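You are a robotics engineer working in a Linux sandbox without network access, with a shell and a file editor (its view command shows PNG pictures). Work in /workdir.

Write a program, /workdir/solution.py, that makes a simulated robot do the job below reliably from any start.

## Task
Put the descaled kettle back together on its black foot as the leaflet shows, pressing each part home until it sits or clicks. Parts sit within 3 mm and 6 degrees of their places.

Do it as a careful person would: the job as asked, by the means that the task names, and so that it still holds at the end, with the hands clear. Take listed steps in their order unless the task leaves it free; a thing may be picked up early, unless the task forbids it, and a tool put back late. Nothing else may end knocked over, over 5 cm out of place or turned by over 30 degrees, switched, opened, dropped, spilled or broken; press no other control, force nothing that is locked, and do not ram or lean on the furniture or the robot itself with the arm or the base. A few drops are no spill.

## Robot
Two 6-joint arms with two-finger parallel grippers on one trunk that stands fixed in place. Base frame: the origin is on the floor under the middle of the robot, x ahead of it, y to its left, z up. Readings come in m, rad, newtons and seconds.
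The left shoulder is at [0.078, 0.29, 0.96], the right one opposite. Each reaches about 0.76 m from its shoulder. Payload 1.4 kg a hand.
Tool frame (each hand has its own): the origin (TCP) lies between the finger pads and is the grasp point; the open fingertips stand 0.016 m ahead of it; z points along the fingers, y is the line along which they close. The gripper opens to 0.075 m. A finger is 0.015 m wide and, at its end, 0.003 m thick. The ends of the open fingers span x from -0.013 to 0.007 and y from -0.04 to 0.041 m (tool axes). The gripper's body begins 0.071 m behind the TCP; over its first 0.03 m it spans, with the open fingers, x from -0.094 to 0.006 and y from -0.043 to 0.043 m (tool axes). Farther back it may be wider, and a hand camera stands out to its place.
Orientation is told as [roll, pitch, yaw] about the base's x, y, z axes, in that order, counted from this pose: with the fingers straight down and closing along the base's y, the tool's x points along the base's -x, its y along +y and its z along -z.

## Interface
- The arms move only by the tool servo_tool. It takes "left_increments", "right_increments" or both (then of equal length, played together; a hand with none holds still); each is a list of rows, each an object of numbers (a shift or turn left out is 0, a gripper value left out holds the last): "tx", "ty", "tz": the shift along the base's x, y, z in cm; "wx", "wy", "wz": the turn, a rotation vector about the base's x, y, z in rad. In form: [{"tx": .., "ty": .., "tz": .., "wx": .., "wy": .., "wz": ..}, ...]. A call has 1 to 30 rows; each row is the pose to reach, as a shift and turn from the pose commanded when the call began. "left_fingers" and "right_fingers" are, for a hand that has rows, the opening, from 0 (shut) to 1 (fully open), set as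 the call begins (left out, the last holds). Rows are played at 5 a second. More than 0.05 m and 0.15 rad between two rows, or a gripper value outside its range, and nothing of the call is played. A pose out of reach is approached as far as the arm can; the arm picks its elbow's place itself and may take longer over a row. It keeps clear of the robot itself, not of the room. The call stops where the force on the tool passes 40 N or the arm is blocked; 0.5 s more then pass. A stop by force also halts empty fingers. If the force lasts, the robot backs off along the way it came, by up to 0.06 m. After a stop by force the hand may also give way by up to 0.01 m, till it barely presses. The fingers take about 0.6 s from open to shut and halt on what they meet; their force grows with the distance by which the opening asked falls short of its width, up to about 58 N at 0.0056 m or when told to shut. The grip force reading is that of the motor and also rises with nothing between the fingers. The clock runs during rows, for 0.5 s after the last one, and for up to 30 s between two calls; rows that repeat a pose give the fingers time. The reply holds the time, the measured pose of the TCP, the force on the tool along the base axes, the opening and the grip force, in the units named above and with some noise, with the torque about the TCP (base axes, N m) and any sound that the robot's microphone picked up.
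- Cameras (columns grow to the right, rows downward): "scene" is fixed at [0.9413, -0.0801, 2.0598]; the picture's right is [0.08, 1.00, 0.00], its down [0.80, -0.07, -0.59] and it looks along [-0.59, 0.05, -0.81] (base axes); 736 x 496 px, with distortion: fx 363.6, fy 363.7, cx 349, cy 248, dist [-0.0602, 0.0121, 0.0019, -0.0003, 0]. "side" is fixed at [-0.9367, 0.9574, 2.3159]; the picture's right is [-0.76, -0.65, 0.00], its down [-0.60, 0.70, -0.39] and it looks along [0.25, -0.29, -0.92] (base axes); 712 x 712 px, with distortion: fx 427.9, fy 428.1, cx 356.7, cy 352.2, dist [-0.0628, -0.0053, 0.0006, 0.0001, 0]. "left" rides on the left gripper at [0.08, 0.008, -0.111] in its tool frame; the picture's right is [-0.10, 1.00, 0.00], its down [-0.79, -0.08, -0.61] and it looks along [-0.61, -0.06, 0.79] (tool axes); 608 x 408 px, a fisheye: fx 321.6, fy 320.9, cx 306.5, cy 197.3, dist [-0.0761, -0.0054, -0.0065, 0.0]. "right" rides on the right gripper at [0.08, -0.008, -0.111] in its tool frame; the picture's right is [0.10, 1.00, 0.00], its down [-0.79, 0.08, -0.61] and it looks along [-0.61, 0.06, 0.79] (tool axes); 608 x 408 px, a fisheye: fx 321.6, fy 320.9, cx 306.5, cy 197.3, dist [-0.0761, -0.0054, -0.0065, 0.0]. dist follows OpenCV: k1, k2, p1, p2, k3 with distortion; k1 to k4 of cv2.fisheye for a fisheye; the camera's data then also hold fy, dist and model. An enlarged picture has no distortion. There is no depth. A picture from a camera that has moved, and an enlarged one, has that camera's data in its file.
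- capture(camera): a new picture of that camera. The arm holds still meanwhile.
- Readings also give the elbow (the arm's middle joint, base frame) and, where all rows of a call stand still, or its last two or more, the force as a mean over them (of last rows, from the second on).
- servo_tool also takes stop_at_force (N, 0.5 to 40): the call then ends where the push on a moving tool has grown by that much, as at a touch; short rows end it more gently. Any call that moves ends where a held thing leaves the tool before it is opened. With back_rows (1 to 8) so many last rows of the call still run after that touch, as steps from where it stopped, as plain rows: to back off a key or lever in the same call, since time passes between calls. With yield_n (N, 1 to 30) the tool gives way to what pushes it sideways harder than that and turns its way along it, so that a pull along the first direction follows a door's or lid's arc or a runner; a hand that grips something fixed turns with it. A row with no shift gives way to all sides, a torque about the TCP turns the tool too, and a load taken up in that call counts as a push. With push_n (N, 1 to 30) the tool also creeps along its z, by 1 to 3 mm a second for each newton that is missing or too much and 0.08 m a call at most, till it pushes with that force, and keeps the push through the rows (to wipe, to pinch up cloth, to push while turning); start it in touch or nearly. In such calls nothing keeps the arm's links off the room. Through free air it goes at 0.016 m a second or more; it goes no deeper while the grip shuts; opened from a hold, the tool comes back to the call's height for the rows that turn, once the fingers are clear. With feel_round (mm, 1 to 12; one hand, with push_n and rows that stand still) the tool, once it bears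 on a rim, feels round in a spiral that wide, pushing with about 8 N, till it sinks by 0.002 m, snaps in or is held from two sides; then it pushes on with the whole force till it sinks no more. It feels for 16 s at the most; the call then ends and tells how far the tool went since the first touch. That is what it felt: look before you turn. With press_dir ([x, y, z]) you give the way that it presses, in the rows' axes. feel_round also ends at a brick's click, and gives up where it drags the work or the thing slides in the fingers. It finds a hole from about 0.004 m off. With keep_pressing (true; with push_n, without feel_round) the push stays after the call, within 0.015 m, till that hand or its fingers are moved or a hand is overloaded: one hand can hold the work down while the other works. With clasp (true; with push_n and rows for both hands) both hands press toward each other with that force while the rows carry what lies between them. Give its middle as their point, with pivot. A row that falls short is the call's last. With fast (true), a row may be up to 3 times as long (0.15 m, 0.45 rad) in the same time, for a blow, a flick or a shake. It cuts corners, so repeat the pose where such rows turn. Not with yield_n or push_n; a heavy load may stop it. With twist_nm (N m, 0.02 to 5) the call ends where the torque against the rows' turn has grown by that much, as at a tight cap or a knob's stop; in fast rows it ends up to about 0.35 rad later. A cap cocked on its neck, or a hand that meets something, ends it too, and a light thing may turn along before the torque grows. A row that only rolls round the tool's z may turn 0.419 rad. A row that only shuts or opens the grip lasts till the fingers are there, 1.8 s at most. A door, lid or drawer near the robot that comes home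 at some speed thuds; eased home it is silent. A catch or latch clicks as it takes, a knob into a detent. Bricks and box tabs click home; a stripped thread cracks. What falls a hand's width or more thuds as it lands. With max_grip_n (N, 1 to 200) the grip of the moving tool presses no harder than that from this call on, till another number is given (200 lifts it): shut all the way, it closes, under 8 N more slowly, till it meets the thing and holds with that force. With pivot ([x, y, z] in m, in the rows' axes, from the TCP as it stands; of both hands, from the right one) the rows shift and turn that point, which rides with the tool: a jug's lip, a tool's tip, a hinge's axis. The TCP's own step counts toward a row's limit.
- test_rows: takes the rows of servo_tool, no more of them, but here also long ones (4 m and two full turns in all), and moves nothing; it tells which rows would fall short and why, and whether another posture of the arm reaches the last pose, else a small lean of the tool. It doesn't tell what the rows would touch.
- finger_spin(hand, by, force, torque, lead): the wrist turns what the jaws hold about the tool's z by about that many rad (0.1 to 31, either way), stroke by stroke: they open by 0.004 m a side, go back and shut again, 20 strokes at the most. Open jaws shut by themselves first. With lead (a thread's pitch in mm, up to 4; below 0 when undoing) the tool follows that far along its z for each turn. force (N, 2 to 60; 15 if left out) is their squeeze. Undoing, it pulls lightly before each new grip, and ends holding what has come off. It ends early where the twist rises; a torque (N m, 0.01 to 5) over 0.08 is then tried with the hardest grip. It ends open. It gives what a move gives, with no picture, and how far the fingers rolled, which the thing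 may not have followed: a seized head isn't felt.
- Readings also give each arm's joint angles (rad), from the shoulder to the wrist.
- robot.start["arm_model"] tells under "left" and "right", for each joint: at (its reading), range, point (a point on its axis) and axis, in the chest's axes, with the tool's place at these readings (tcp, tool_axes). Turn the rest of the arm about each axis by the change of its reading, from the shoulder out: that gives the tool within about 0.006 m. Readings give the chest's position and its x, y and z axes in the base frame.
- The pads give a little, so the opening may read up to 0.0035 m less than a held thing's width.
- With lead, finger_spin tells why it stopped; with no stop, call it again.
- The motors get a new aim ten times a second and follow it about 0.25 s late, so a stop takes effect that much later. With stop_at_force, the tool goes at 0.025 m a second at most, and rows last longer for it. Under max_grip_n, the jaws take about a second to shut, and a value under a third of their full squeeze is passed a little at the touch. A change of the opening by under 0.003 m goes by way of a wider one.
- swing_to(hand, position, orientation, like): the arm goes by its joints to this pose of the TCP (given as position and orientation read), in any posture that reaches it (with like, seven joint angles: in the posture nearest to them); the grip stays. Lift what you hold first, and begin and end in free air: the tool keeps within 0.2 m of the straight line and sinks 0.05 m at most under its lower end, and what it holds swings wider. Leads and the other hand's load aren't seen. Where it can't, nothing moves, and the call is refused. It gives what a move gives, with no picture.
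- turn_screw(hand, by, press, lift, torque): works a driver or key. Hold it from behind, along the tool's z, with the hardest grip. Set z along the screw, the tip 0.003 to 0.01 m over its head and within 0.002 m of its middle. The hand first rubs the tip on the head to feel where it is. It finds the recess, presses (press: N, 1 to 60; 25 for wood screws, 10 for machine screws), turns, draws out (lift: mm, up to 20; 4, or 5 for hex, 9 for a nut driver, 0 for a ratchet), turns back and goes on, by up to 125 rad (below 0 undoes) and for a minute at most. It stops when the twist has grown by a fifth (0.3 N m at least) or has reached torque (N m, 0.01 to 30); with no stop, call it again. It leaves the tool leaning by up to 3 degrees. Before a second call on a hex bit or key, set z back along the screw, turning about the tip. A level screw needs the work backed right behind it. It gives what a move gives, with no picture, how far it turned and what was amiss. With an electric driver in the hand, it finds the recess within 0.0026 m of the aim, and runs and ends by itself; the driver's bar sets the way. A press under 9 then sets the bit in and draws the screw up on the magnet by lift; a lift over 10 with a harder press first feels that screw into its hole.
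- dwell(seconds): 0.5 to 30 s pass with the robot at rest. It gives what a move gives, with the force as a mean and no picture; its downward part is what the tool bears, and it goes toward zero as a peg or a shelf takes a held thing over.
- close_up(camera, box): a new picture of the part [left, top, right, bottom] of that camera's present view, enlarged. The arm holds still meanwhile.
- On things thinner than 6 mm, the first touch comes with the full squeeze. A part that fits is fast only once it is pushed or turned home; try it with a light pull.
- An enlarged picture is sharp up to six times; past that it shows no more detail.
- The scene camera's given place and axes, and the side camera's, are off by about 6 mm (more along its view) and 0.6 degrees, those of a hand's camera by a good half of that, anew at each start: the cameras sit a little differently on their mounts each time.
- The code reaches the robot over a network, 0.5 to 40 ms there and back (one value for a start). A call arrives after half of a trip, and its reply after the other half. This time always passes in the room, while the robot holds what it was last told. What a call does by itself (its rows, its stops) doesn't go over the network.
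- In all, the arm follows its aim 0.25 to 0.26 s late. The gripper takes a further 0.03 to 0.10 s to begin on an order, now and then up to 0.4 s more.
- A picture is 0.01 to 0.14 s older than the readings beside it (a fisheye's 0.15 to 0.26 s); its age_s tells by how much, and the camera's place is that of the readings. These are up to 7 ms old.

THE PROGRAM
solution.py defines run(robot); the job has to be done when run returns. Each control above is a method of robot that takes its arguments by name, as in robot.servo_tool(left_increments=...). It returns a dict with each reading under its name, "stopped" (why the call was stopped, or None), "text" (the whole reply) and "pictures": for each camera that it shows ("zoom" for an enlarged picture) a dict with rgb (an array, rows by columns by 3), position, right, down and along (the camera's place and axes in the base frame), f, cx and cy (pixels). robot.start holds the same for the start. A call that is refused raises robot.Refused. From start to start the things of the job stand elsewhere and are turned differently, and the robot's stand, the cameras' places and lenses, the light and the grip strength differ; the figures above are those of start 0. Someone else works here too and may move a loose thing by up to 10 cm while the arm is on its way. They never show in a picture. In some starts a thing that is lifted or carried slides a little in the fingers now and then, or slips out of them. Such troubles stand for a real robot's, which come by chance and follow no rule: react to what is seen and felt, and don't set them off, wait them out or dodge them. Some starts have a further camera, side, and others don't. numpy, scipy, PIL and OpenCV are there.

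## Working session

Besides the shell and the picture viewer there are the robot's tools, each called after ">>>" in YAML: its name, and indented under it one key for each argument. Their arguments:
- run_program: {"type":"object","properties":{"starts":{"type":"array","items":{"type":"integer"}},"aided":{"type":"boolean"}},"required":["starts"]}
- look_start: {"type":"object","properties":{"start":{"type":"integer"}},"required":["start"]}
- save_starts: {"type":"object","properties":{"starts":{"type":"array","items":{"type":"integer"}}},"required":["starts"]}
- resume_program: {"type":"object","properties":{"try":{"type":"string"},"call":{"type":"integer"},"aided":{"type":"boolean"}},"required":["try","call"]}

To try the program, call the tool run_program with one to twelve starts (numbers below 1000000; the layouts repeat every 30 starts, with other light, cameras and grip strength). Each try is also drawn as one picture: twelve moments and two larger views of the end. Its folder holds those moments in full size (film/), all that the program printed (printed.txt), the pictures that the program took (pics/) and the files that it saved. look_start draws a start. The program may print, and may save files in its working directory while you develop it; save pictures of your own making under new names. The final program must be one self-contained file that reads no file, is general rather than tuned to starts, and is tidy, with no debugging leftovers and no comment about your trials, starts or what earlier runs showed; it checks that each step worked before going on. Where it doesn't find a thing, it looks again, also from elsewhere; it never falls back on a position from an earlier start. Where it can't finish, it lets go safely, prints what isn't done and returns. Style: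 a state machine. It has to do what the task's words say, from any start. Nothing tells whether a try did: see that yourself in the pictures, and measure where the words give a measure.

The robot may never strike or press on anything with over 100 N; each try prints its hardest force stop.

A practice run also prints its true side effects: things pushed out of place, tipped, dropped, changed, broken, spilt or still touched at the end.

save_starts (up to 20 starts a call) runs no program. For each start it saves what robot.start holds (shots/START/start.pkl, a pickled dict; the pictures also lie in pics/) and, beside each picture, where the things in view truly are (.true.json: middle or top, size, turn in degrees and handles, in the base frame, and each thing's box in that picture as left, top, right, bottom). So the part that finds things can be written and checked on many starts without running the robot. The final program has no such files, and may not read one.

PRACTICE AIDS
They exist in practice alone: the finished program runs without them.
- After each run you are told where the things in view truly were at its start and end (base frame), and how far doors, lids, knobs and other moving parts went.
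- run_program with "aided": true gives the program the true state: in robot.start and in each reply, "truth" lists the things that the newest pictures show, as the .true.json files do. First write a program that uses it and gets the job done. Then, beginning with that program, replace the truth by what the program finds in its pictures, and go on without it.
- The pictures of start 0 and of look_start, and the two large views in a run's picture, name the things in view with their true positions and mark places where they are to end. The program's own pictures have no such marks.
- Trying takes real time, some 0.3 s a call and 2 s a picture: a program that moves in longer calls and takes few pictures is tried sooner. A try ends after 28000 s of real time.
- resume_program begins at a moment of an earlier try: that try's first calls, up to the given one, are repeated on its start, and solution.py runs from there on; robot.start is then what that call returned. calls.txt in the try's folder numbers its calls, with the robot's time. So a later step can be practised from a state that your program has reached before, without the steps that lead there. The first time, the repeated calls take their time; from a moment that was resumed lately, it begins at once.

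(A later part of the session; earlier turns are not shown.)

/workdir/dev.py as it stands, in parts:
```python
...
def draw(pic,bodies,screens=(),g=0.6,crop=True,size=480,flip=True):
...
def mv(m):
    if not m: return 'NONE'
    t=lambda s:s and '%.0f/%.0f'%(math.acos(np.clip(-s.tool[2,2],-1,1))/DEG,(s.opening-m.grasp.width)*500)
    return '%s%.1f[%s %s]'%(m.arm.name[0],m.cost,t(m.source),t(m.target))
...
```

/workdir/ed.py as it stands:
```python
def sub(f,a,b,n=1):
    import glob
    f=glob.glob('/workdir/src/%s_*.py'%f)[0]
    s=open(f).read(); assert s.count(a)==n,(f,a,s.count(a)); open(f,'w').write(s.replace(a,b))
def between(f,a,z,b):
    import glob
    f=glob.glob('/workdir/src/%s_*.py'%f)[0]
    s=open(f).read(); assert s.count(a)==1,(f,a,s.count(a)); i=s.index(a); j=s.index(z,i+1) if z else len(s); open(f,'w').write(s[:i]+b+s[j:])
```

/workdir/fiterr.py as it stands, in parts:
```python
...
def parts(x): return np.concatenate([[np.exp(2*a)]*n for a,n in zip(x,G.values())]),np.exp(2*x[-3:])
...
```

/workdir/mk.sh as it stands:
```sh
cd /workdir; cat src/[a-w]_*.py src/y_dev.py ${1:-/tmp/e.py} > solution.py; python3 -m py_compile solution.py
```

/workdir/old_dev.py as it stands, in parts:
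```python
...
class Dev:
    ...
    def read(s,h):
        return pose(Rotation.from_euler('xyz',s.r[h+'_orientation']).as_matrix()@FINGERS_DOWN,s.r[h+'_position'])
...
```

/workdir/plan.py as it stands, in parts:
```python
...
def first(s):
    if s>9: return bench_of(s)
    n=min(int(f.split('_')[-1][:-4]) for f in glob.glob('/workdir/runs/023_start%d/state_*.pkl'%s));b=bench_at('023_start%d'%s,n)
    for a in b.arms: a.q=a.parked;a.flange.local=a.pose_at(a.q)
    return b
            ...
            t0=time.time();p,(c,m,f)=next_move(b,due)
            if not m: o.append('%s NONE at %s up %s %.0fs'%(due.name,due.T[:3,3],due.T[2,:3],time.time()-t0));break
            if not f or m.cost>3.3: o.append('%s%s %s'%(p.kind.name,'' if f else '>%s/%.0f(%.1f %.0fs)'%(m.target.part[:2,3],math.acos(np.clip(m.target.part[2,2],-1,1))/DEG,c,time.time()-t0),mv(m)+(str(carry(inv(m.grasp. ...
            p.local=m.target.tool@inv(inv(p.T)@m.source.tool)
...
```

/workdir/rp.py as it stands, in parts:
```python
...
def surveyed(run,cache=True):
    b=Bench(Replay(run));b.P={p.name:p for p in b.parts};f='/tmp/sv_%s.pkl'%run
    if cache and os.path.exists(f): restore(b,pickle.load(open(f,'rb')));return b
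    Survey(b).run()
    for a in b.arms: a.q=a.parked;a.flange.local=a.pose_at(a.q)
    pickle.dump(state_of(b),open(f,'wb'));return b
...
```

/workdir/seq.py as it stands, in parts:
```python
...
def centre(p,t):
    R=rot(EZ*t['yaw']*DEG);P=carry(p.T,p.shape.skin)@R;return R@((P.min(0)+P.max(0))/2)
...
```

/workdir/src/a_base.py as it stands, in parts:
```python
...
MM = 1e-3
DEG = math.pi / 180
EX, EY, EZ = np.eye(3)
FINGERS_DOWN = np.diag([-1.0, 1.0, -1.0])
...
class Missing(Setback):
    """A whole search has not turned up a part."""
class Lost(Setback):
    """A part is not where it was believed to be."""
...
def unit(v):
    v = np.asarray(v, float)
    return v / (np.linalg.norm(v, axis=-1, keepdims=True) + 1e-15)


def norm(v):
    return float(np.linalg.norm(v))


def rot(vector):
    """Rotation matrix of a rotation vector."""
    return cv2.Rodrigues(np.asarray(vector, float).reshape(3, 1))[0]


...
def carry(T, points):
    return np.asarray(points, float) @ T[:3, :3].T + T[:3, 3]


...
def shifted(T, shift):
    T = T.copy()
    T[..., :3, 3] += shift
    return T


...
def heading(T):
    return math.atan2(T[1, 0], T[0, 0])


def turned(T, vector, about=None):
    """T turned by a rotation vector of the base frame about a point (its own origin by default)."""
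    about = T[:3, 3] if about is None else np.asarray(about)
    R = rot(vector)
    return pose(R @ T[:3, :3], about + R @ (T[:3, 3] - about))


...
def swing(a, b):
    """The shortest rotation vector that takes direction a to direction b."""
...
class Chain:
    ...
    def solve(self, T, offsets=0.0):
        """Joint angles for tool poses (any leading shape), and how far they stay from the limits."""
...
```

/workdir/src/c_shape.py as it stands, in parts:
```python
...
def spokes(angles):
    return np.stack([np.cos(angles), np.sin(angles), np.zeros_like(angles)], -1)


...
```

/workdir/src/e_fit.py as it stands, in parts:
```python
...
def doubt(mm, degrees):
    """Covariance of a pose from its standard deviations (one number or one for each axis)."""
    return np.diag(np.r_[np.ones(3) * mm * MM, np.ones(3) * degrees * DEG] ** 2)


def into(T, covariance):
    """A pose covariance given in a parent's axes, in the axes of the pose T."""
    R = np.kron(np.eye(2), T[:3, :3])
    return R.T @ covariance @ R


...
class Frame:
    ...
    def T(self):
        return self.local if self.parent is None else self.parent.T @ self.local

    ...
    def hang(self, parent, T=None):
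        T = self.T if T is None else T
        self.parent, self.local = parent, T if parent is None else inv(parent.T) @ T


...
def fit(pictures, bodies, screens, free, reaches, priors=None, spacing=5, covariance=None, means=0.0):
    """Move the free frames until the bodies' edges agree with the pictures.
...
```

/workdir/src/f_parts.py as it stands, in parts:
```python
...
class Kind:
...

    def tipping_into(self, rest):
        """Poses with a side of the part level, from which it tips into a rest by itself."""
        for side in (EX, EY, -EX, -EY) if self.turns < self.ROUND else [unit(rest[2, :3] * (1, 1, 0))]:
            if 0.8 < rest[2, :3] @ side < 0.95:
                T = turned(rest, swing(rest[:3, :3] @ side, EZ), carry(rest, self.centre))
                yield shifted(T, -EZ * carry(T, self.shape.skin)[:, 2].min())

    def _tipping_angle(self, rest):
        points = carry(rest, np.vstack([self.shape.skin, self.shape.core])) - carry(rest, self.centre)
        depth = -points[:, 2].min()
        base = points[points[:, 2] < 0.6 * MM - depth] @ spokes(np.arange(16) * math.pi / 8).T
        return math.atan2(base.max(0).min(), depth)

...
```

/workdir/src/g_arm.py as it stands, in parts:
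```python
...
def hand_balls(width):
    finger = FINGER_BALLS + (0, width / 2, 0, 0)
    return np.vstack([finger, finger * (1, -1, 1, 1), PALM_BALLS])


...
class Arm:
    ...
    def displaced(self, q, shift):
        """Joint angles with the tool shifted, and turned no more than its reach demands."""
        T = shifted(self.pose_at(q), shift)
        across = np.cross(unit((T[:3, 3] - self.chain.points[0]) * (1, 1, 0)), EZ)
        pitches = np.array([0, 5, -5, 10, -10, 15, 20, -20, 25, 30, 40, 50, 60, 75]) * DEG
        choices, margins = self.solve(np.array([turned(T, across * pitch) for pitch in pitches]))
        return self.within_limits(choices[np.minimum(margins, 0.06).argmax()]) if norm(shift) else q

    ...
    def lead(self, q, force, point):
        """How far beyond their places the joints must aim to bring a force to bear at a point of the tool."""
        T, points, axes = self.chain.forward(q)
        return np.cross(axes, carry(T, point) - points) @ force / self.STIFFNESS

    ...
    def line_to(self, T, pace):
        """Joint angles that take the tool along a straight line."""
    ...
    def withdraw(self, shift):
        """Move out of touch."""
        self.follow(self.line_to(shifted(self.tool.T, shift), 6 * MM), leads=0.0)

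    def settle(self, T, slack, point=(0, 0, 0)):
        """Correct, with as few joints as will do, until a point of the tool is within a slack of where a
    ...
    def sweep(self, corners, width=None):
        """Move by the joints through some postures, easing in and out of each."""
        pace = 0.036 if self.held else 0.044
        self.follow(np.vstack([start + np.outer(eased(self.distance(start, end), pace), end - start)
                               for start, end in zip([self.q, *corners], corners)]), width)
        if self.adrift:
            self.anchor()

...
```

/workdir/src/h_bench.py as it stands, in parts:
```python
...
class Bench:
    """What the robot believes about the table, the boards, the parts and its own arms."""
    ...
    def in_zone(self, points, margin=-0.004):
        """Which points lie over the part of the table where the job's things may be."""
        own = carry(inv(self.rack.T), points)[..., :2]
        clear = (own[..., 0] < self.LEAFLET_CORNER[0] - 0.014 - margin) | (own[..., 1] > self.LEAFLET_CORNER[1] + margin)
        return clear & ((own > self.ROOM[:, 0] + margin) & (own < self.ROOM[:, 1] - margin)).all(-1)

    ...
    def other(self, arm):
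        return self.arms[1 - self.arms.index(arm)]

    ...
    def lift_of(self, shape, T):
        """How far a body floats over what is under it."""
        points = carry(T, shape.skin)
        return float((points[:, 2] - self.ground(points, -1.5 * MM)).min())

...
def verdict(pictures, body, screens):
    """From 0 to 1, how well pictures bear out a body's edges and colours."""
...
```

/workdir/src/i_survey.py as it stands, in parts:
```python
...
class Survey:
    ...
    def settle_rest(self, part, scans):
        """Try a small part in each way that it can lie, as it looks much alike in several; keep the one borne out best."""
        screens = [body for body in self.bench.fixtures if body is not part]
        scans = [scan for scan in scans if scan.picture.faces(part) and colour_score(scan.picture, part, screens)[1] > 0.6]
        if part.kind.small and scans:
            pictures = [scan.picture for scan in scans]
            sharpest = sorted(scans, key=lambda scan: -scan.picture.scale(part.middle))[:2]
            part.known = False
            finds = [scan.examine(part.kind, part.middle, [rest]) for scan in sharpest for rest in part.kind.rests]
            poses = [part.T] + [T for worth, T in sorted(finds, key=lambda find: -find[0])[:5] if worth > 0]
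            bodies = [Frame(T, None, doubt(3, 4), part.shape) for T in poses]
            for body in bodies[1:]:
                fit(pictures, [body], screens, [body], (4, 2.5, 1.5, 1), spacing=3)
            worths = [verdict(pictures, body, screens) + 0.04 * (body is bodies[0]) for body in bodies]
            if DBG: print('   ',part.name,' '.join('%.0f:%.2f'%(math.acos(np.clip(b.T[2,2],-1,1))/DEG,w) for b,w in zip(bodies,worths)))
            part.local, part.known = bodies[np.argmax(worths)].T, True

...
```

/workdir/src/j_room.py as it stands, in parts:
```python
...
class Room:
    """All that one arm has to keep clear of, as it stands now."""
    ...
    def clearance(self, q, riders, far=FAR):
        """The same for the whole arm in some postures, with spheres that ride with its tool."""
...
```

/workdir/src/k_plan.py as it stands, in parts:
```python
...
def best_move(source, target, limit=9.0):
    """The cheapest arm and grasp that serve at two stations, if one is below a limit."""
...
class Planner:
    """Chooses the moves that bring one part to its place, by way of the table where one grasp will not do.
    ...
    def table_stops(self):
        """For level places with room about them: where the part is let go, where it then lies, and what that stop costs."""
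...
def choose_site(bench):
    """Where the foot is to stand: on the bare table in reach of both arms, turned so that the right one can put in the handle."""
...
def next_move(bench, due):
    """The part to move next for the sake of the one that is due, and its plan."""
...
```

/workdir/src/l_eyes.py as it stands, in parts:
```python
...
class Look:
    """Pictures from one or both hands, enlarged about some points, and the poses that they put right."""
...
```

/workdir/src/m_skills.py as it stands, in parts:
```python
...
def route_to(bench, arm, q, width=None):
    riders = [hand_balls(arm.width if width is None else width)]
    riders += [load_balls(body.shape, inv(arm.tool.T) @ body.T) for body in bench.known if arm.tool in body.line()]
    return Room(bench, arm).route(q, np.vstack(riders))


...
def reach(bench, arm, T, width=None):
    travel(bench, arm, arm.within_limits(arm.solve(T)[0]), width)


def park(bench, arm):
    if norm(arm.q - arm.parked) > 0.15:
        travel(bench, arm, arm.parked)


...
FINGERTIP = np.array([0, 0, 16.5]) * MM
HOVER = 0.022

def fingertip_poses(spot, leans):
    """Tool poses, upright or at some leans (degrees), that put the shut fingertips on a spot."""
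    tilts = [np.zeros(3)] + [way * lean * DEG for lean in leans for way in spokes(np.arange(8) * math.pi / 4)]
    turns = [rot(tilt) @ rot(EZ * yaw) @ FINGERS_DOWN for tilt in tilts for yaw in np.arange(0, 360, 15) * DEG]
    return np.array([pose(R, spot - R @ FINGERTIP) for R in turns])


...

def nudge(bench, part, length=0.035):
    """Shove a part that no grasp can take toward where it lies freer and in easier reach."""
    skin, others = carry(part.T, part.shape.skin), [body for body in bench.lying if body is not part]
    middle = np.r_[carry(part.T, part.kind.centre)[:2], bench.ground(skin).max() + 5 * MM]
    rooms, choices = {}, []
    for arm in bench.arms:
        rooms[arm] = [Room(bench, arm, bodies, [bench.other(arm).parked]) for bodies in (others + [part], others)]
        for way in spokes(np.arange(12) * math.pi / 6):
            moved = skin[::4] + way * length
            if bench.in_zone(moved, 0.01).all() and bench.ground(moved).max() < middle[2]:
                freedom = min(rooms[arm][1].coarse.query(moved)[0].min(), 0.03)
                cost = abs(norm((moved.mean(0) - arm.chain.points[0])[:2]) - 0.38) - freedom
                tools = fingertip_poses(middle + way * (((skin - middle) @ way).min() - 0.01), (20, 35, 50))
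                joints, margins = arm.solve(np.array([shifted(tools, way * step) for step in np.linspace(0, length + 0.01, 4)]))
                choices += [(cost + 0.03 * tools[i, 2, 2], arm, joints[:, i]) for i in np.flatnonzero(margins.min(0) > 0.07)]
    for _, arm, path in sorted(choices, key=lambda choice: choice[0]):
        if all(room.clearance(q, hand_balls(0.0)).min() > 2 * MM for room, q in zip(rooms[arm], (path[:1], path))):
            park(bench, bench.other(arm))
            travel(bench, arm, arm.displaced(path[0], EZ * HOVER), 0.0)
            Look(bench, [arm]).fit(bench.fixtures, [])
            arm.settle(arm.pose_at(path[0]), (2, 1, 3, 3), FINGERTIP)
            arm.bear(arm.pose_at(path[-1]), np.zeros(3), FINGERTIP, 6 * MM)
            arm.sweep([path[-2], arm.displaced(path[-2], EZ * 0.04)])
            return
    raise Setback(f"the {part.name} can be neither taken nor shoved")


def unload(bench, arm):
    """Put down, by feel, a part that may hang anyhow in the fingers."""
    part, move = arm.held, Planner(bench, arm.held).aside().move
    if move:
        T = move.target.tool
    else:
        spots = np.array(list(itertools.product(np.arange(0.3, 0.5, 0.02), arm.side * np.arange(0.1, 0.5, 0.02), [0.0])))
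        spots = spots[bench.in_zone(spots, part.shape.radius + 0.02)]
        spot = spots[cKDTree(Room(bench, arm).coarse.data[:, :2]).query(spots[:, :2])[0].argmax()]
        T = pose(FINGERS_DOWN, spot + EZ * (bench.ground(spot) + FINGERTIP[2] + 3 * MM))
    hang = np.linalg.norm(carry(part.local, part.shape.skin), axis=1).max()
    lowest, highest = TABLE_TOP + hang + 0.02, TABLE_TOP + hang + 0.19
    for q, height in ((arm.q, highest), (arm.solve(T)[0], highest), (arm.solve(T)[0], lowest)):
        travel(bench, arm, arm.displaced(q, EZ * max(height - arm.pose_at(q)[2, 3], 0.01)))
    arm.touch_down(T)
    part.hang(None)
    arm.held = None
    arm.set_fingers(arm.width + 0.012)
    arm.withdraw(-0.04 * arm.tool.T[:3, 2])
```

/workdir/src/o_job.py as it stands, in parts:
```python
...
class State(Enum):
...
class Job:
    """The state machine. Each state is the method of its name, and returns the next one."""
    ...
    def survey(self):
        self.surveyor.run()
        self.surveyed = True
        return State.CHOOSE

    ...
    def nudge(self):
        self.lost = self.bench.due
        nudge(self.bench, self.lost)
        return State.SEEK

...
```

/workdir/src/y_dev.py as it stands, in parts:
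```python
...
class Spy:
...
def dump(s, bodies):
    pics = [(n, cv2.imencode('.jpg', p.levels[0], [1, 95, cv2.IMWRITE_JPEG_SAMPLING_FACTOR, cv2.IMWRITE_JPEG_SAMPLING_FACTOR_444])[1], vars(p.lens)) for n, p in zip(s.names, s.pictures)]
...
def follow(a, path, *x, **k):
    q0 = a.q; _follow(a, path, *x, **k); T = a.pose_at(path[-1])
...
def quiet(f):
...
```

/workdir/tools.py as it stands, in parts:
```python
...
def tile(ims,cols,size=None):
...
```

```bash
cd /workdir && PYTHONPATH=. python3 - <<'E'
from ed import *
sub('i','''            worths = [verdict(pictures, body, screens) + 0.04 * (body is bodies[0]) for body in bodies]
''','''            sunk = np.interp([self.bench.lift_of(part.shape, body.T) for body in bodies], (-7 * MM, -2.5 * MM), (0.2, 0))
            worths = [verdict(pictures, body, screens) + 0.04 * (body is bodies[0]) for body in bodies] - sunk
''')
sub('i',"'%.0f:%.2f'%(math.acos(np.clip(b.T[2,2],-1,1))/DEG,w)","'%.0f:%.2f(%.1f)'%(math.acos(np.clip(b.T[2,2],-1,1))/DEG,w,self.bench.lift_of(part.shape, b.T)/MM)")
sub('m','''def fingertip_poses(spot, leans):
    """Tool poses, upright or at some leans (degrees), that put the shut fingertips on a spot."""
''','''def fingertip_poses(spot, leans, bearing=0.0):
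    """Tool poses, upright or at some leans (degrees) to eight sides from a bearing, that put the shut fingertips on a spot."""
''')
sub('m','''    turns = [rot(tilt) @ rot(EZ * yaw) @ FINGERS_DOWN for tilt in tilts for yaw in np.arange(0, 360, 15) * DEG]
''','''    turns = rot(EZ * bearing) @ [rot(tilt) @ rot(EZ * yaw) @ FINGERS_DOWN for tilt in tilts for yaw in np.arange(0, 360, 15) * DEG]
''')
between('m','def nudge(','def unload(','''class Nudging:
    """Shoves or draws a part that no grasp can take, with shut fingertips, toward where it lies freer and in easier reach."""

    # How far behind an edge the fingertips come down, and how much (N) they lean on a part that they draw.
    RUN_UPS, LEAN = np.array([8, 11, 15, 20, 27]) * MM, 1.5

    def __init__(self, bench, part):
        self.bench, self.part = bench, part
        self.skin, self.centre = carry(part.T, part.shape.skin), carry(part.T, part.kind.centre)
        others = [body for body in bench.lying if body is not part]
        self.rooms = {arm: [Room(bench, arm, bodies, [bench.other(arm).parked]) for bodies in (others + [part], others)]
                      for arm in bench.arms}

    def _shifts(self):
        """Arms and the shifts that the part has room for, the most useful first."""
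        bench, skin, choices = self.bench, self.skin[::4], []
        least_inside = min(bench.in_zone(skin, 0.01).mean() + 0.1, 1)
        for arm, (_, room) in self.rooms.items():
            out = (self.centre - arm.chain.points[0]) * (1, 1, 0)
            for way in spokes(math.atan2(out[1], out[0]) + np.arange(18) * math.pi / 9):
                moved = skin + np.outer(np.arange(11) * 0.01, way)[:, None]
                free = np.minimum(room.coarse.query(moved, distance_upper_bound=0.03)[0].min(1), 0.03)
                for cm in (4, 7, 10)[:3 if norm(out) > 0.55 else 1]:
                    if (bench.in_zone(moved[cm], 0.01).mean() >= least_inside and free[:cm + 1].min() >= min(free[0], 6 * MM)
                            and bench.ground(moved[cm]).max() <= bench.ground(skin).max()):
                        choices.append((abs(norm(out + way * cm / 100) - 0.38) - 2 * free[cm], arm, way * cm / 100))
        return [choice[1:] for choice in sorted(choices, key=lambda choice: choice[0])]

    def _edges(self, way):
        """Points on the steps in the part's top that face against a way, in lanes near its centre."""
        across = np.cross(EZ, way)
        for aside in np.array([0, 0.25, -0.25]) * self.part.shape.radius:
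            lane = self.skin[np.abs((self.skin - self.centre) @ across - aside) < 4 * MM]
            along, found = (lane - self.centre) @ way, -np.inf
            for place in np.arange(along.min(initial=0), along.max(initial=0), MM):
                foot = (self.centre + way * place + across * aside) * (1, 1, 0)
                ground = self.bench.ground(foot, 0.015)
                floor, top = (lane[np.abs(along - place - side) < 5 * MM, 2].max(initial=ground) for side in (-5 * MM, 5 * MM))
                if top > floor + 5 * MM and place > found + 0.012:
                    found = place
                    yield from [foot + EZ * z for z in sorted({floor + 4.5 * MM, max(floor + 4.5 * MM, top - 8 * MM)})]

    def _strokes(self, arm, shift):
        """Tool poses from which an arm can make a shift, each with its whole stroke; upright ones first."""
        (room, bare), way, hand = self.rooms[arm], unit(shift), hand_balls(0.0)
        turns = fingertip_poses(np.zeros(3), (20, 35, 44, 50, 56), math.atan2(*(self.centre - arm.chain.points[0])[1::-1]))
        for edge, run_up in itertools.product(self._edges(way), self.RUN_UPS):
            tools, stroke = shifted(turns, edge - way * run_up), shift + way * (run_up - 5 * MM)
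            joints, margins = arm.solve(np.array([shifted(tools, stroke * share) for share in np.linspace(0, 1, 9)]))
            chosen = np.flatnonzero(margins.min(0) > 0.06)
            for i in chosen[room.clearance(joints[0, chosen], hand) > MM] if len(chosen) else ():
                if bare.clearance(joints[:, i], hand).min() > 1.5 * MM:
                    yield tools[i], stroke

    def _make(self, arm, start, stroke):
        bench, part, before = self.bench, self.part, self.part.T
        look = Look(bench, [arm])
        part.covariance = into(before, doubt((3, 3, 0.7), (2, 2, 3)))
        look.fit([part] + bench.boards + self.rooms[arm][1].bodies, [part])
        drift = carry(part.T, part.kind.centre) - self.centre
        if look.verdict(part) < Look.SEEN or norm(drift) > 0.012:
            raise Lost(part)
        start = shifted(start, drift)
        arm.settle(shifted(start, EZ * 0.6 * HOVER), (2, 4, 3, 3), FINGERTIP)
        arm.settle(start, (2, 1, 3, 3), FINGERTIP)
        push = -EZ * self.LEAN * (start[:3, 2] @ unit(stroke) < -0.4)
        path = arm.line_to(shifted(start, stroke), 6 * MM)
        arm.follow(path, leads=np.array([arm.lead(q, push, FINGERTIP) for q in path]))
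        part.local = shifted(part.T, stroke - unit(stroke) * 0.01)
        arm.withdraw(EZ * 0.04 - unit(stroke) * 2 * MM)

    def run(self):
        for arm, shift in self._shifts():
            for start, stroke in itertools.islice(self._strokes(arm, shift), 3):
                park(self.bench, self.bench.other(arm))
                corners = route_to(self.bench, arm, arm.displaced(arm.solve(start)[0], EZ * HOVER), 0.0)
                if corners:
                    arm.sweep(corners, 0.0)
                    return self._make(arm, start, stroke)
        raise Missing(f"the {self.part.name} can be neither taken nor shoved")


''')
sub('o','nudge(self.bench, self.lost)','Nudging(self.bench, self.lost).run()')
E
cat > /tmp/d.py <<'E'
exec(open('/workdir/rp.py').read())
DBG=0
for s in sys.argv[1:]:
    t=time.time();b=surveyed(s.replace(':','_start'));b.site=choose_site(b);o=['%s site %s %.0f'%(s,b.site[:2,3],heading(b.site)/DEG)]
    for due in b.parts:
        for k in range(9):
            t0=time.time();p,(c,m,f)=next_move(b,due)
            if not m:
                o.append('%s NONE at %s up %s %.0fs'%(due.name,due.middle,due.T[2,:3],time.time()-t0));t0=time.time();N=Nudging(b,due)
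                r=next(((a,sh,x) for a,sh in N._shifts() for x in N._strokes(a,sh)),None)
                if not r: o.append('NO NUDGE %.0fs'%(time.time()-t0));break
                a,sh,(T,stroke)=r;o.append('NUDGE %s %s tip %s z %s x %s route %s %.0fs'%(a.name,sh,(carry(T,FINGERTIP)-N.centre*(1,1,0))/MM,T[:3,2],T[:3,0],route_to(b,a,a.displaced(a.solve(T)[0],EZ*HOVER),0.) is not None,time.time()-t0));due.local=shifted(due.T,sh);continue
            if not f or m.cost>3.3: o.append('%s%s %s'%(p.kind.name,'' if f else '>%s/%.0f(%.1f %.0fs)'%(m.target.part[:2,3],math.acos(np.clip(m.target.part[2,2],-1,1))/DEG,c,time.time()-t0),mv(m)))
            p.local=m.target.tool@inv(inv(p.T)@m.source.tool)
            if f: break
        due.hang(due.host,due.goal if due.host else b.site);due.seated=True
    print('\n  '.join(o),'; %.0fs'%(time.time()-t),flush=True)
E
((python3 rp.py 037:22 | grep "cap\|037"; timeout 250 python3 /tmp/d.py 037:22 037:26 037:20 )> /tmp/p0.txt 2>&1 & timeout 280 python3 /tmp/d.py 037:21 037:23 037:24 037:27 > /tmp/p1.txt 2>&1; wait); cat /tmp/p0.txt /tmp/p1.txt | sed 's/  */ /g'; grep -n "class Missing" -A3 src/*.py
```

```text
 rocker cap 1:0.64(-7.4) 180:0.80(-0.0) 49:0.47(-3.5) 55:0.47(-0.5) 50:0.47(-1.5) 0:0.44(-3.6)
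037_start22 34s ['first thermostat off 20 tilt 0/0', 'handle off 20 tilt 90/94']
037:22 site [ 0.38 -0.02] 68
 filter>[ 0.42 -0.46]/67(6.3 3s) r0.8[3/7 13/7]
 handle>[0.46 0.4 ]/89(14.0 8s) l2.1[9/7 1/7]
 switch>[0.43 0.23]/0(4.3 4s) l0.3[10/7 10/7]
 filter r3.8[3/7 70/4]
 handle>[0.59 0.31]/180(13.5 7s) l2.0[34/7 57/7]
 handle>[0.44 0.35]/73(5.5 2s) l2.0[70/7 37/7]
 rocker cap NONE at [ 0.25 -0.09 0.75] up [ 0. 0.01 -1. ] 6s
 NUDGE left [0.01 0.04 0. ] tip [ -6.01 -23.75 744.5 ] z [ 0. 0. -1.] x [-0.44 0.9 0. ] route True 1s
 rocker cap NONE at [ 0.26 -0.05 0.75] up [ 0. 0.01 -1. ] 6s
 NUDGE left [0.02 0.03 0. ] tip [-10.77 -18.28 744.5 ] z [ 0. 0. -1.] x [0.01 1. 0. ] route True 1s
 rocker cap NONE at [ 0.28 -0.01 0.75] up [ 0. 0.01 -1. ] 6s
 NUDGE right [-0. 0.04 0. ] tip [ 1.21 -23.51 744.5 ] z [ 0.21 0.27 -0.94] x [-0.09 -0.95 -0.3 ] route True 1s
 rocker cap NONE at [0.27 0.03 0.75] up [ 0. 0.01 -1. ] 6s
 NUDGE left [-0. -0.04 0. ] tip [ 0.66 20.94 744.5 ] z [-0.04 -0.34 -0.94] x [ 0.59 0.75 -0.3 ] route True 0s
 rocker cap NONE at [ 0.27 -0.01 0.75] up [ 0. 0.01 -1. ] 6s
 NUDGE right [0.01 0.04 0. ] tip [ -7.02 -23.5 744.5 ] z [ 0.2 0.27 -0.94] x [-0.08 -0.95 -0.3 ] route True 1s
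 rocker cap NONE at [0.28 0.03 0.75] up [ 0. 0.01 -1. ] 6s
 NUDGE left [-0. -0.04 0. ] tip [ 0.25 20.64 744.5 ] z [-0.03 -0.34 -0.94] x [ 0.91 0.38 -0.17] route True 0s
 rocker cap NONE at [ 0.28 -0.01 0.75] up [ 0. 0.01 -1. ] 6s
 NUDGE right [-0. 0.04 0. ] tip [ 0.65 -20.57 744.5 ] z [ 0.35 0.45 -0.82] x [-0.29 -0.78 -0.55] route True 1s
 rocker cap NONE at [0.28 0.03 0.75] up [ 0. 0.01 -1. ] 6s
 NUDGE left [-0. -0.04 0. ] tip [ 0.33 20.89 744.5 ] z [-0.04 -0.34 -0.94] x [ 0.91 0.38 -0.17] route True 0s
 rocker cap NONE at [ 0.28 -0.01 0.75] up [ 0. 0.01 -1. ] 6s
 NUDGE right [-0. 0.04 0. ] tip [ 0.74 -20.56 744.5 ] z [ 0.35 0.45 -0.82] x [-0.28 -0.78 -0.55] route True 1s ; 117s
037:26 site [ 0.38 -0.02] 68
 thermostat>[ 0.26 -0.06]/180(14.3 8s) r1.1[20/7 20/7]
 thermostat>[0.31 0.19]/90(11.0 6s) l3.7[52/7 38/7]
 filter>[0.52 0.04]/67(7.2 4s) r3.0[34/5 34/7]
 handle>[0.34 0.17]/89(11.1 3s) r3.3[28/7 28/7]
 handle>[0.45 0.21]/89(6.0 3s) l0.9[1/7 1/7]
 handle r3.4[44/7 45/4] ; 43s
037:20 site [ 0.38 -0.02] 68
 handle>[ 0.25 -0.08]/89(7.2 3s) r1.6[12/7 11/3]
 handle r3.7[37/7 52/4]
 switch>[ 0.37 -0.15]/90(10.0 8s) r2.4[11/7 10/7]
 switch l3.5[20/7 70/4] ; 41s
037:21 site [ 0.38 -0.01] 69
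 knob>[ 0.51 -0.45]/0(3.3 1s) r0.8[0/7 0/7]
 switch>[0.31 0.2 ]/0(4.8 12s) l0.9[0/7 0/7]
 filter r3.7[4/7 70/4]
 handle NONE at [ 0.66 -0.09 0.75] up [0.01 1. 0.02] 3s
 NUDGE right [-0.08 0.06 0. ] tip [ 45.72 -58.18 754.51] z [ 0.65 0.24 -0.72] x [-0.67 -0.25 -0.69] route True 1s
 handle>[0.37 0.49]/89(10.2 4s) l1.9[32/7 32/7]
 handle>[0.53 0.07]/89(6.5 4s) l1.6[11/7 11/7]
 cap r3.3[33/7 33/4] ; 45s
037:23 site [ 0.4 -0.02] 68
 switch>[0.43 0.23]/0(4.3 3s) l0.4[10/7 10/7]
 knob>[ 0.37 -0.54]/0(2.9 1s) r0.4[0/7 0/7]
 heating plate NONE at [0.77 0.14 0.75] up [-0. -0. 1.] 0s
 NUDGE left [-0.1 -0.01 0. ] tip [-11.41 -1.5 748.47] z [ 0.81 -0.18 -0.56] x [-0.22 -0.98 0. ] route True 0s
 jug>[0.48 0.37]/0(2.7 1s) l0.6[20/7 20/7]
 lid>[ 0.55 -0.37]/0(3.7 6s) r1.1[28/7 27/7]
 limescale filter NONE at [ 0.64 -0.5 0.74] up [-0.92 -0.03 0.38] 6s
 NUDGE right [-0.1 -0. 0. ] tip [ 32.21 0.52 744.5 ] z [ 0.52 0.25 -0.82] x [ 0.01 -0.96 -0.29] route True 0s
 filter r4.6[3/7 70/4]
 handle>[ 0.51 -0.04]/73(4.9 2s) r1.3[37/7 37/7] ; 35s
037:24 site [ 0.4 -0.02] 68
 thermostat>[ 0.37 -0.39]/0(3.0 4s) r0.2[0/7 0/7]
 jug>[0.41 0.31]/0(3.8 1s) l1.7[40/7 45/7]
 filter>[0.52 0.04]/67(5.5 4s) r1.2[26/7 40/7]
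 handle NONE at [0.7 0.09 0.75] up [-0.03 1. 0.02] 2s
 NUDGE left [-0.09 -0.04 0. ] tip [ 24.42 26.24 757.45] z [ 0.79 -0.27 -0.56] x [-0.45 -0.87 -0.21] route True 0s
 handle>[0.53 0.07]/89(7.7 3s) l2.9[46/7 46/7] ; 34s
037:27 site [ 0.38 -0.02] 68
 handle>[0.28 0.36]/89(6.7 2s) l1.4[5/7 1/7]
 filter>[0.27 0.15]/67(6.9 6s) l0.7[24/7 23/7]
 filter>[ 0.4 -0.52]/67(4.4 4s) r0.3[10/7 10/7]
 handle r3.5[51/7 38/4]
 rocker cap NONE at [ 0.24 -0.19 0.75] up [-1. 0.02 -0.01] 7s
 NUDGE left [0. 0.04 0. ] tip [ -0.2 -26. 744.5] z [-0.15 -0.31 -0.94] x [ 0.16 0.93 -0.33] route True 0s
 rocker cap NONE at [ 0.24 -0.15 0.75] up [-1. 0.02 -0.01] 8s
 NUDGE left [0.01 0.04 0. ] tip [-10.09 -29.58 744.5 ] z [-0.14 -0.31 -0.94] x [-0.38 0.89 -0.24] route True 1s
 rocker cap NONE at [ 0.25 -0.12 0.75] up [-1. 0.02 -0.01] 8s
 NUDGE left [-0. 0.04 0. ] tip [ 1.43 -18.68 752.5 ] z [ 0. 0. -1.] x [-0.41 0.91 0. ] route True 1s
 rocker cap NONE at [ 0.25 -0.08 0.75] up [-1. 0.02 -0.01] 9s
 NUDGE left [-0. 0.04 0. ] tip [ 2.03 -18.51 744.5 ] z [ 0. 0. -1.] x [-0.44 0.9 0. ] route True 1s
 rocker cap NONE at [ 0.24 -0.04 0.75] up [-1. 0.02 -0.01] 10s
 NUDGE left [0.03 0.02 0. ] tip [-13.23 -10.45 744.5 ] z [-0.16 0.3 -0.94] x [0.05 0.95 0.3 ] route True 1s
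 rocker cap NONE at [ 0.27 -0.01 0.75] up [-1. 0.02 -0.01] 10s
 NUDGE right [-0.02 0.04 0. ] tip [ 7.05 -16.21 754.04] z [-0.1 0.69 -0.72] x [ 0.59 -0.54 -0.6 ] route True 2s
 rocker cap NONE at [0.26 0.02 0.75] up [-1. 0.02 -0.01] 10s
 NUDGE left [ 0.02 -0.03 0. ] tip [-10.68 14.95 753.94] z [-0.09 -0.57 -0.82] x [ 0.13 0.81 -0.57] route True 2s
 rocker cap NONE at [ 0.28 -0.01 0.75] up [-1. 0.02 -0.01] 10s
 NUDGE left [-0.04 -0.02 0. ] tip [ 15.62 7.46 753.28] z [-0.13 -0.76 -0.64] x [ 0.36 0.57 -0.74] route True 9s
 rocker cap NONE at [ 0.24 -0.03 0.75] up [-1. 0.02 -0.01] 11s
 NUDGE right [0.02 0.03 0. ] tip [-12.04 -17.95 754.04] z [ 0. 0. -1.] x [-0.07 -1. 0. ] route True 8s ; 151s
src/a_base.py:45:class Missing(Setback):
src/a_base.py-46-    """A whole search has not turned up a part."""
src/a_base.py-47-
src/a_base.py-48-
```

```bash
cd /workdir && cat > /tmp/d2.py <<'E'
exec(open('/workdir/rp.py').read())
DBG=0
for s in sys.argv[1:]:
    b=surveyed(s.replace(':','_start'));b.site=choose_site(b);p=b.P['rocker cap']
    for due in b.parts[:b.parts.index(p)]: due.hang(due.host,due.goal if due.host else b.site);due.seated=True
    P=Planner(b,p);print(s,'lift',b.lift_of(p.shape,p.T)/MM,'self',mv(best_move(P.source,P.source,30)),'seat',mv(best_move(P.seat,P.seat,30)));st=P.table_stops()
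    up=lambda s:tuple(np.abs(s.poses[0][2,:3]).round(1).tolist())
    pen=np.tile(P.kind.penalties,2)
    for z in sorted(set(up(x) for x,_,_ in st)):
        S=[x for x,_,_ in st if up(x)==z]
        A=sorted(S,key=lambda x:(x.least+P.source.least+pen).min());B=sorted(S,key=lambda x:(x.least+P.seat.least+pen).min())
        print(z,len(S),'from source %.1f'%(A[0].least+P.source.least+pen).min(),[mv(best_move(P.source,x)) for x in A[:3]],'to seat %.1f'%(B[0].least+P.seat.least+pen).min(),[mv(best_move(x,P.seat)) for x in B[:3]])
        ok=np.min([x.least for x in S],0).reshape(2,-1).min(0)
        for ax in (0,1):
          L=sorted(set(round(math.degrees(math.acos(-g.tool[2,2]))) for g,c in zip(P.kind.grasps,ok) if c<9 and abs(g.tool[ax,1])>.9));print('    ',ax,L[:1],L[-1:])
E
(python3 /tmp/d2.py 037:22 > /tmp/p0.txt 2>&1 & python3 /tmp/d2.py 037:27 > /tmp/p1.txt 2>&1; wait); cat /tmp/p0.txt /tmp/p1.txt | sed 's/  */ /g'
```

```text
037:22 lift -0.024951519611349227 self l1.3[0/7 0/7] seat l2.1[20/4 20/4]
(0.0, 0.0, 1.0) 216 from source 1.2 ['l1.2[0/7 0/7]', 'l1.2[0/7 0/7]', 'l1.2[0/7 0/7]'] to seat 1.2 ['l2.2[20/7 20/4]', 'l1.5[20/7 20/4]', 'l1.5[20/7 20/4]']
 0 [0] [180]
 1 [0] [180]
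(0.0, 0.9, 0.5) 216 from source inf ['NONE', 'NONE', 'NONE'] to seat 1.4 ['l2.0[13/7 45/4]', 'l2.2[1/7 57/4]', 'l2.4[5/7 63/4]']
 0 [10] [110]
 1 [] []
(0.0, 1.0, 0.0) 216 from source 2.9 ['NONE', 'NONE', 'NONE'] to seat 2.5 ['l3.2[20/7 70/4]', 'l3.2[20/7 70/4]', 'l3.2[20/7 70/4]']
 0 [38] [142]
 1 [] []
(0.8, 0.0, 0.6) 216 from source inf ['NONE', 'NONE', 'NONE'] to seat 1.4 ['NONE', 'r1.9[13/7 38/4]', 'NONE']
 0 [] []
 1 [0] [100]
037:27 lift -0.17520579714336293 self l5.7[33/3 33/3] seat l2.1[20/4 20/4]
(0.0, 0.0, 1.0) 190 from source inf ['NONE', 'NONE', 'NONE'] to seat 1.2 ['l1.4[10/7 10/4]', 'l1.4[10/7 10/4]', 'l1.6[10/7 10/4]']
 0 [0] [180]
 1 [0] [180]
(0.0, 0.9, 0.5) 201 from source inf ['NONE', 'NONE', 'NONE'] to seat 1.4 ['l2.0[13/7 45/4]', 'l2.0[13/7 45/4]', 'l3.5[22/7 80/4]']
 0 [10] [110]
 1 [] []
(0.0, 1.0, 0.0) 201 from source inf ['NONE', 'NONE', 'NONE'] to seat 2.4 ['r3.3[20/7 70/4]', 'NONE', 'NONE']
 0 [38] [142]
 1 [] []
(0.8, 0.0, 0.6) 203 from source inf ['NONE', 'NONE', 'NONE'] to seat 1.4 ['NONE', 'NONE', 'NONE']
 0 [] []
 1 [0] [100]
```

```bash
cd /workdir && PYTHONPATH=. python3 - <<'E'
from ed import *
import re
between('f','    def tipping_into(','    def _tipping_angle','''    def tipping_into(self, rest):
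        """Poses from which the part tips into a rest by itself: with a side level or, for a small part, leaning a little beyond."""
        for side in (EX, EY, -EX, -EY) if self.turns < self.ROUND else [unit(rest[2, :3] * (1, 1, 0))]:
            nearness = rest[2, :3] @ side
            for up in [side] * int(0.75 < nearness < 0.95) + [unit(side - 0.35 * EZ)] * int(nearness > 0.75 and self.small):
                T = turned(rest, swing(rest[:3, :3] @ up, EZ), carry(rest, self.centre))
                yield shifted(T, -EZ * carry(T, self.shape.skin)[:, 2].min())

''')
f='/workdir/src/i_survey.py';s=open(f).read();open(f,'w').write(re.sub(r' *if DBG:.*\n','',s))
sub('m','''                        choices.append((abs(norm(out + way * cm / 100) - 0.38) - 2 * free[cm], arm, way * cm / 100))
''','''                        shift, under_stand = way * cm / 100, max(0.3 - moved[cm, :, 0].mean(), 0)
                        choices.append((abs(norm(out + shift) - 0.38) + 2 * (under_stand - free[cm]), arm, shift))
''')
sub('m','''                if top > floor + 5 * MM and place > found + 0.012:
''','''                face = self.skin[np.linalg.norm((self.skin - foot)[:, :2], axis=1) < 0.014] @ across
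                if top > floor + 5 * MM and place > found + 0.012 and np.ptp(face) > 0.0115:
''')
E
cat > /tmp/e.py <<'E'
def run(robot):
    pickle.dump(robot.start, open('start.pkl', 'wb')); LIMIT[0] = 700
    T = {(t['name']): t['centre'] for t in robot.start['truth']}
    def go():
        j = Job(Spy(robot)); j.survey(); b = j.bench; b.site = choose_site(b)
        def odd(p):
            d = min(norm((p.middle - a.chain.points[0])[:2]) for a in b.arms)
            return (d > .6 and p.kind.name in ('plate', 'handle', 'filter')) or (p.kind.small and p.T[2, 2] < .3)
        keep = [p for p in b.parts if odd(p)]; print([p.name for p in keep])
        Bench.due = property(lambda s: keep[0] if keep else None); j.inspected = True
        take = Job.take
        def take2(j):
            if j.final: print('!! READY', keep.pop(0).name, mv(j.handling.move)); return State.CHOOSE
            return take(j)
        Job.take = take2
        j.run(State.CHOOSE)
    quiet(go)
E
sh mk.sh /tmp/e.py; sed -i 's/for k in range(9)/for k in range(5 if due.name in ("rocker cap","handle") else 0)/' /tmp/d.py; (timeout 200 python3 /tmp/d.py 037:22 037:21 > /tmp/p0.txt 2>&1 & timeout 200 python3 /tmp/d.py 037:27 037:24 > /tmp/p1.txt 2>&1; wait); cat /tmp/p0.txt /tmp/p1.txt | sed 's/  */ /g'
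```

```text
037:22 site [ 0.38 -0.02] 68
 handle NONE at [ 0.46 -0.07 0.75] up [-0.16 0.99 0.01] 11s
 NUDGE right [0.02 0.03 0. ] tip [-44.91 -56.63 754.85] z [ 0.08 0.33 -0.94] x [-1. -0.01 -0.09] route True 1s
 handle>[ 0.51 -0.04]/89(16.3 8s) l4.0[22/7 19/7]
 handle>[ 0.43 -0.45]/89(10.5 5s) r3.9[21/7 21/7]
 handle>[ 0.43 -0.47]/89(4.9 3s) r0.5[1/7 1/7]
 cap>[0.29 0.19]/109(9.5 6s) r2.3[33/7 38/7]
 cap>[0.35 0.37]/51(5.7 4s) l1.5[19/7 39/7] ; 41s
037:21 site [ 0.38 -0.01] 69
 handle NONE at [ 0.66 -0.09 0.75] up [0.01 1. 0.02] 2s
 NUDGE right [-0.08 0.06 0. ] tip [ 45.72 -58.18 754.51] z [ 0.65 0.24 -0.72] x [-0.67 -0.25 -0.69] route True 1s
 handle>[0.51 0.28]/89(9.0 3s) l1.9[32/7 32/7]
 handle>[0.34 0.24]/89(5.2 2s) l0.8[1/7 1/7]
 cap r3.3[33/7 33/4] ; 13s
037:27 site [ 0.38 -0.02] 68
 lens>[ 0.25 -0.06]/0(8.8 21s) r1.6[6/7 0/7]
 switch>[0.27 0.12]/0(5.2 17s) r1.1[20/7 20/7]
 handle NONE at [ 0.42 -0.11 0.76] up [-0.04 1. -0.07] 9s
 NUDGE right [0.04 0.01 0. ] tip [-46.98 -8.23 760.68] z [ 0.66 0.38 -0.64] x [-0.73 0.16 -0.66] route True 1s
 handle NONE at [ 0.46 -0.1 0.76] up [-0.04 1. -0.07] 7s
 NUDGE right [-0.04 -0.02 0. ] tip [ 60.98 32.71 744.5 ] z [ 0.1 0.33 -0.94] x [-0.87 -0.43 -0.24] route True 1s
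 handle>[ 0.37 -0.49]/180(15.2 7s) r2.2[48/7 38/7]
 cap>[0.36 0.17]/109(10.7 8s) l3.5[33/3 14/7]
 cap>[0.52 0.01]/51(6.2 6s) r2.2[29/7 29/7] ; 80s
037:24 site [ 0.4 -0.02] 68
 handle NONE at [0.7 0.09 0.75] up [-0.03 1. 0.02] 3s
 NUDGE left [-0.09 -0.04 0. ] tip [ 24.42 26.24 757.45] z [ 0.79 -0.27 -0.56] x [-0.45 -0.87 -0.21] route True 0s
 handle>[0.53 0.07]/89(7.7 3s) l2.9[46/7 46/7] ; 9s
```

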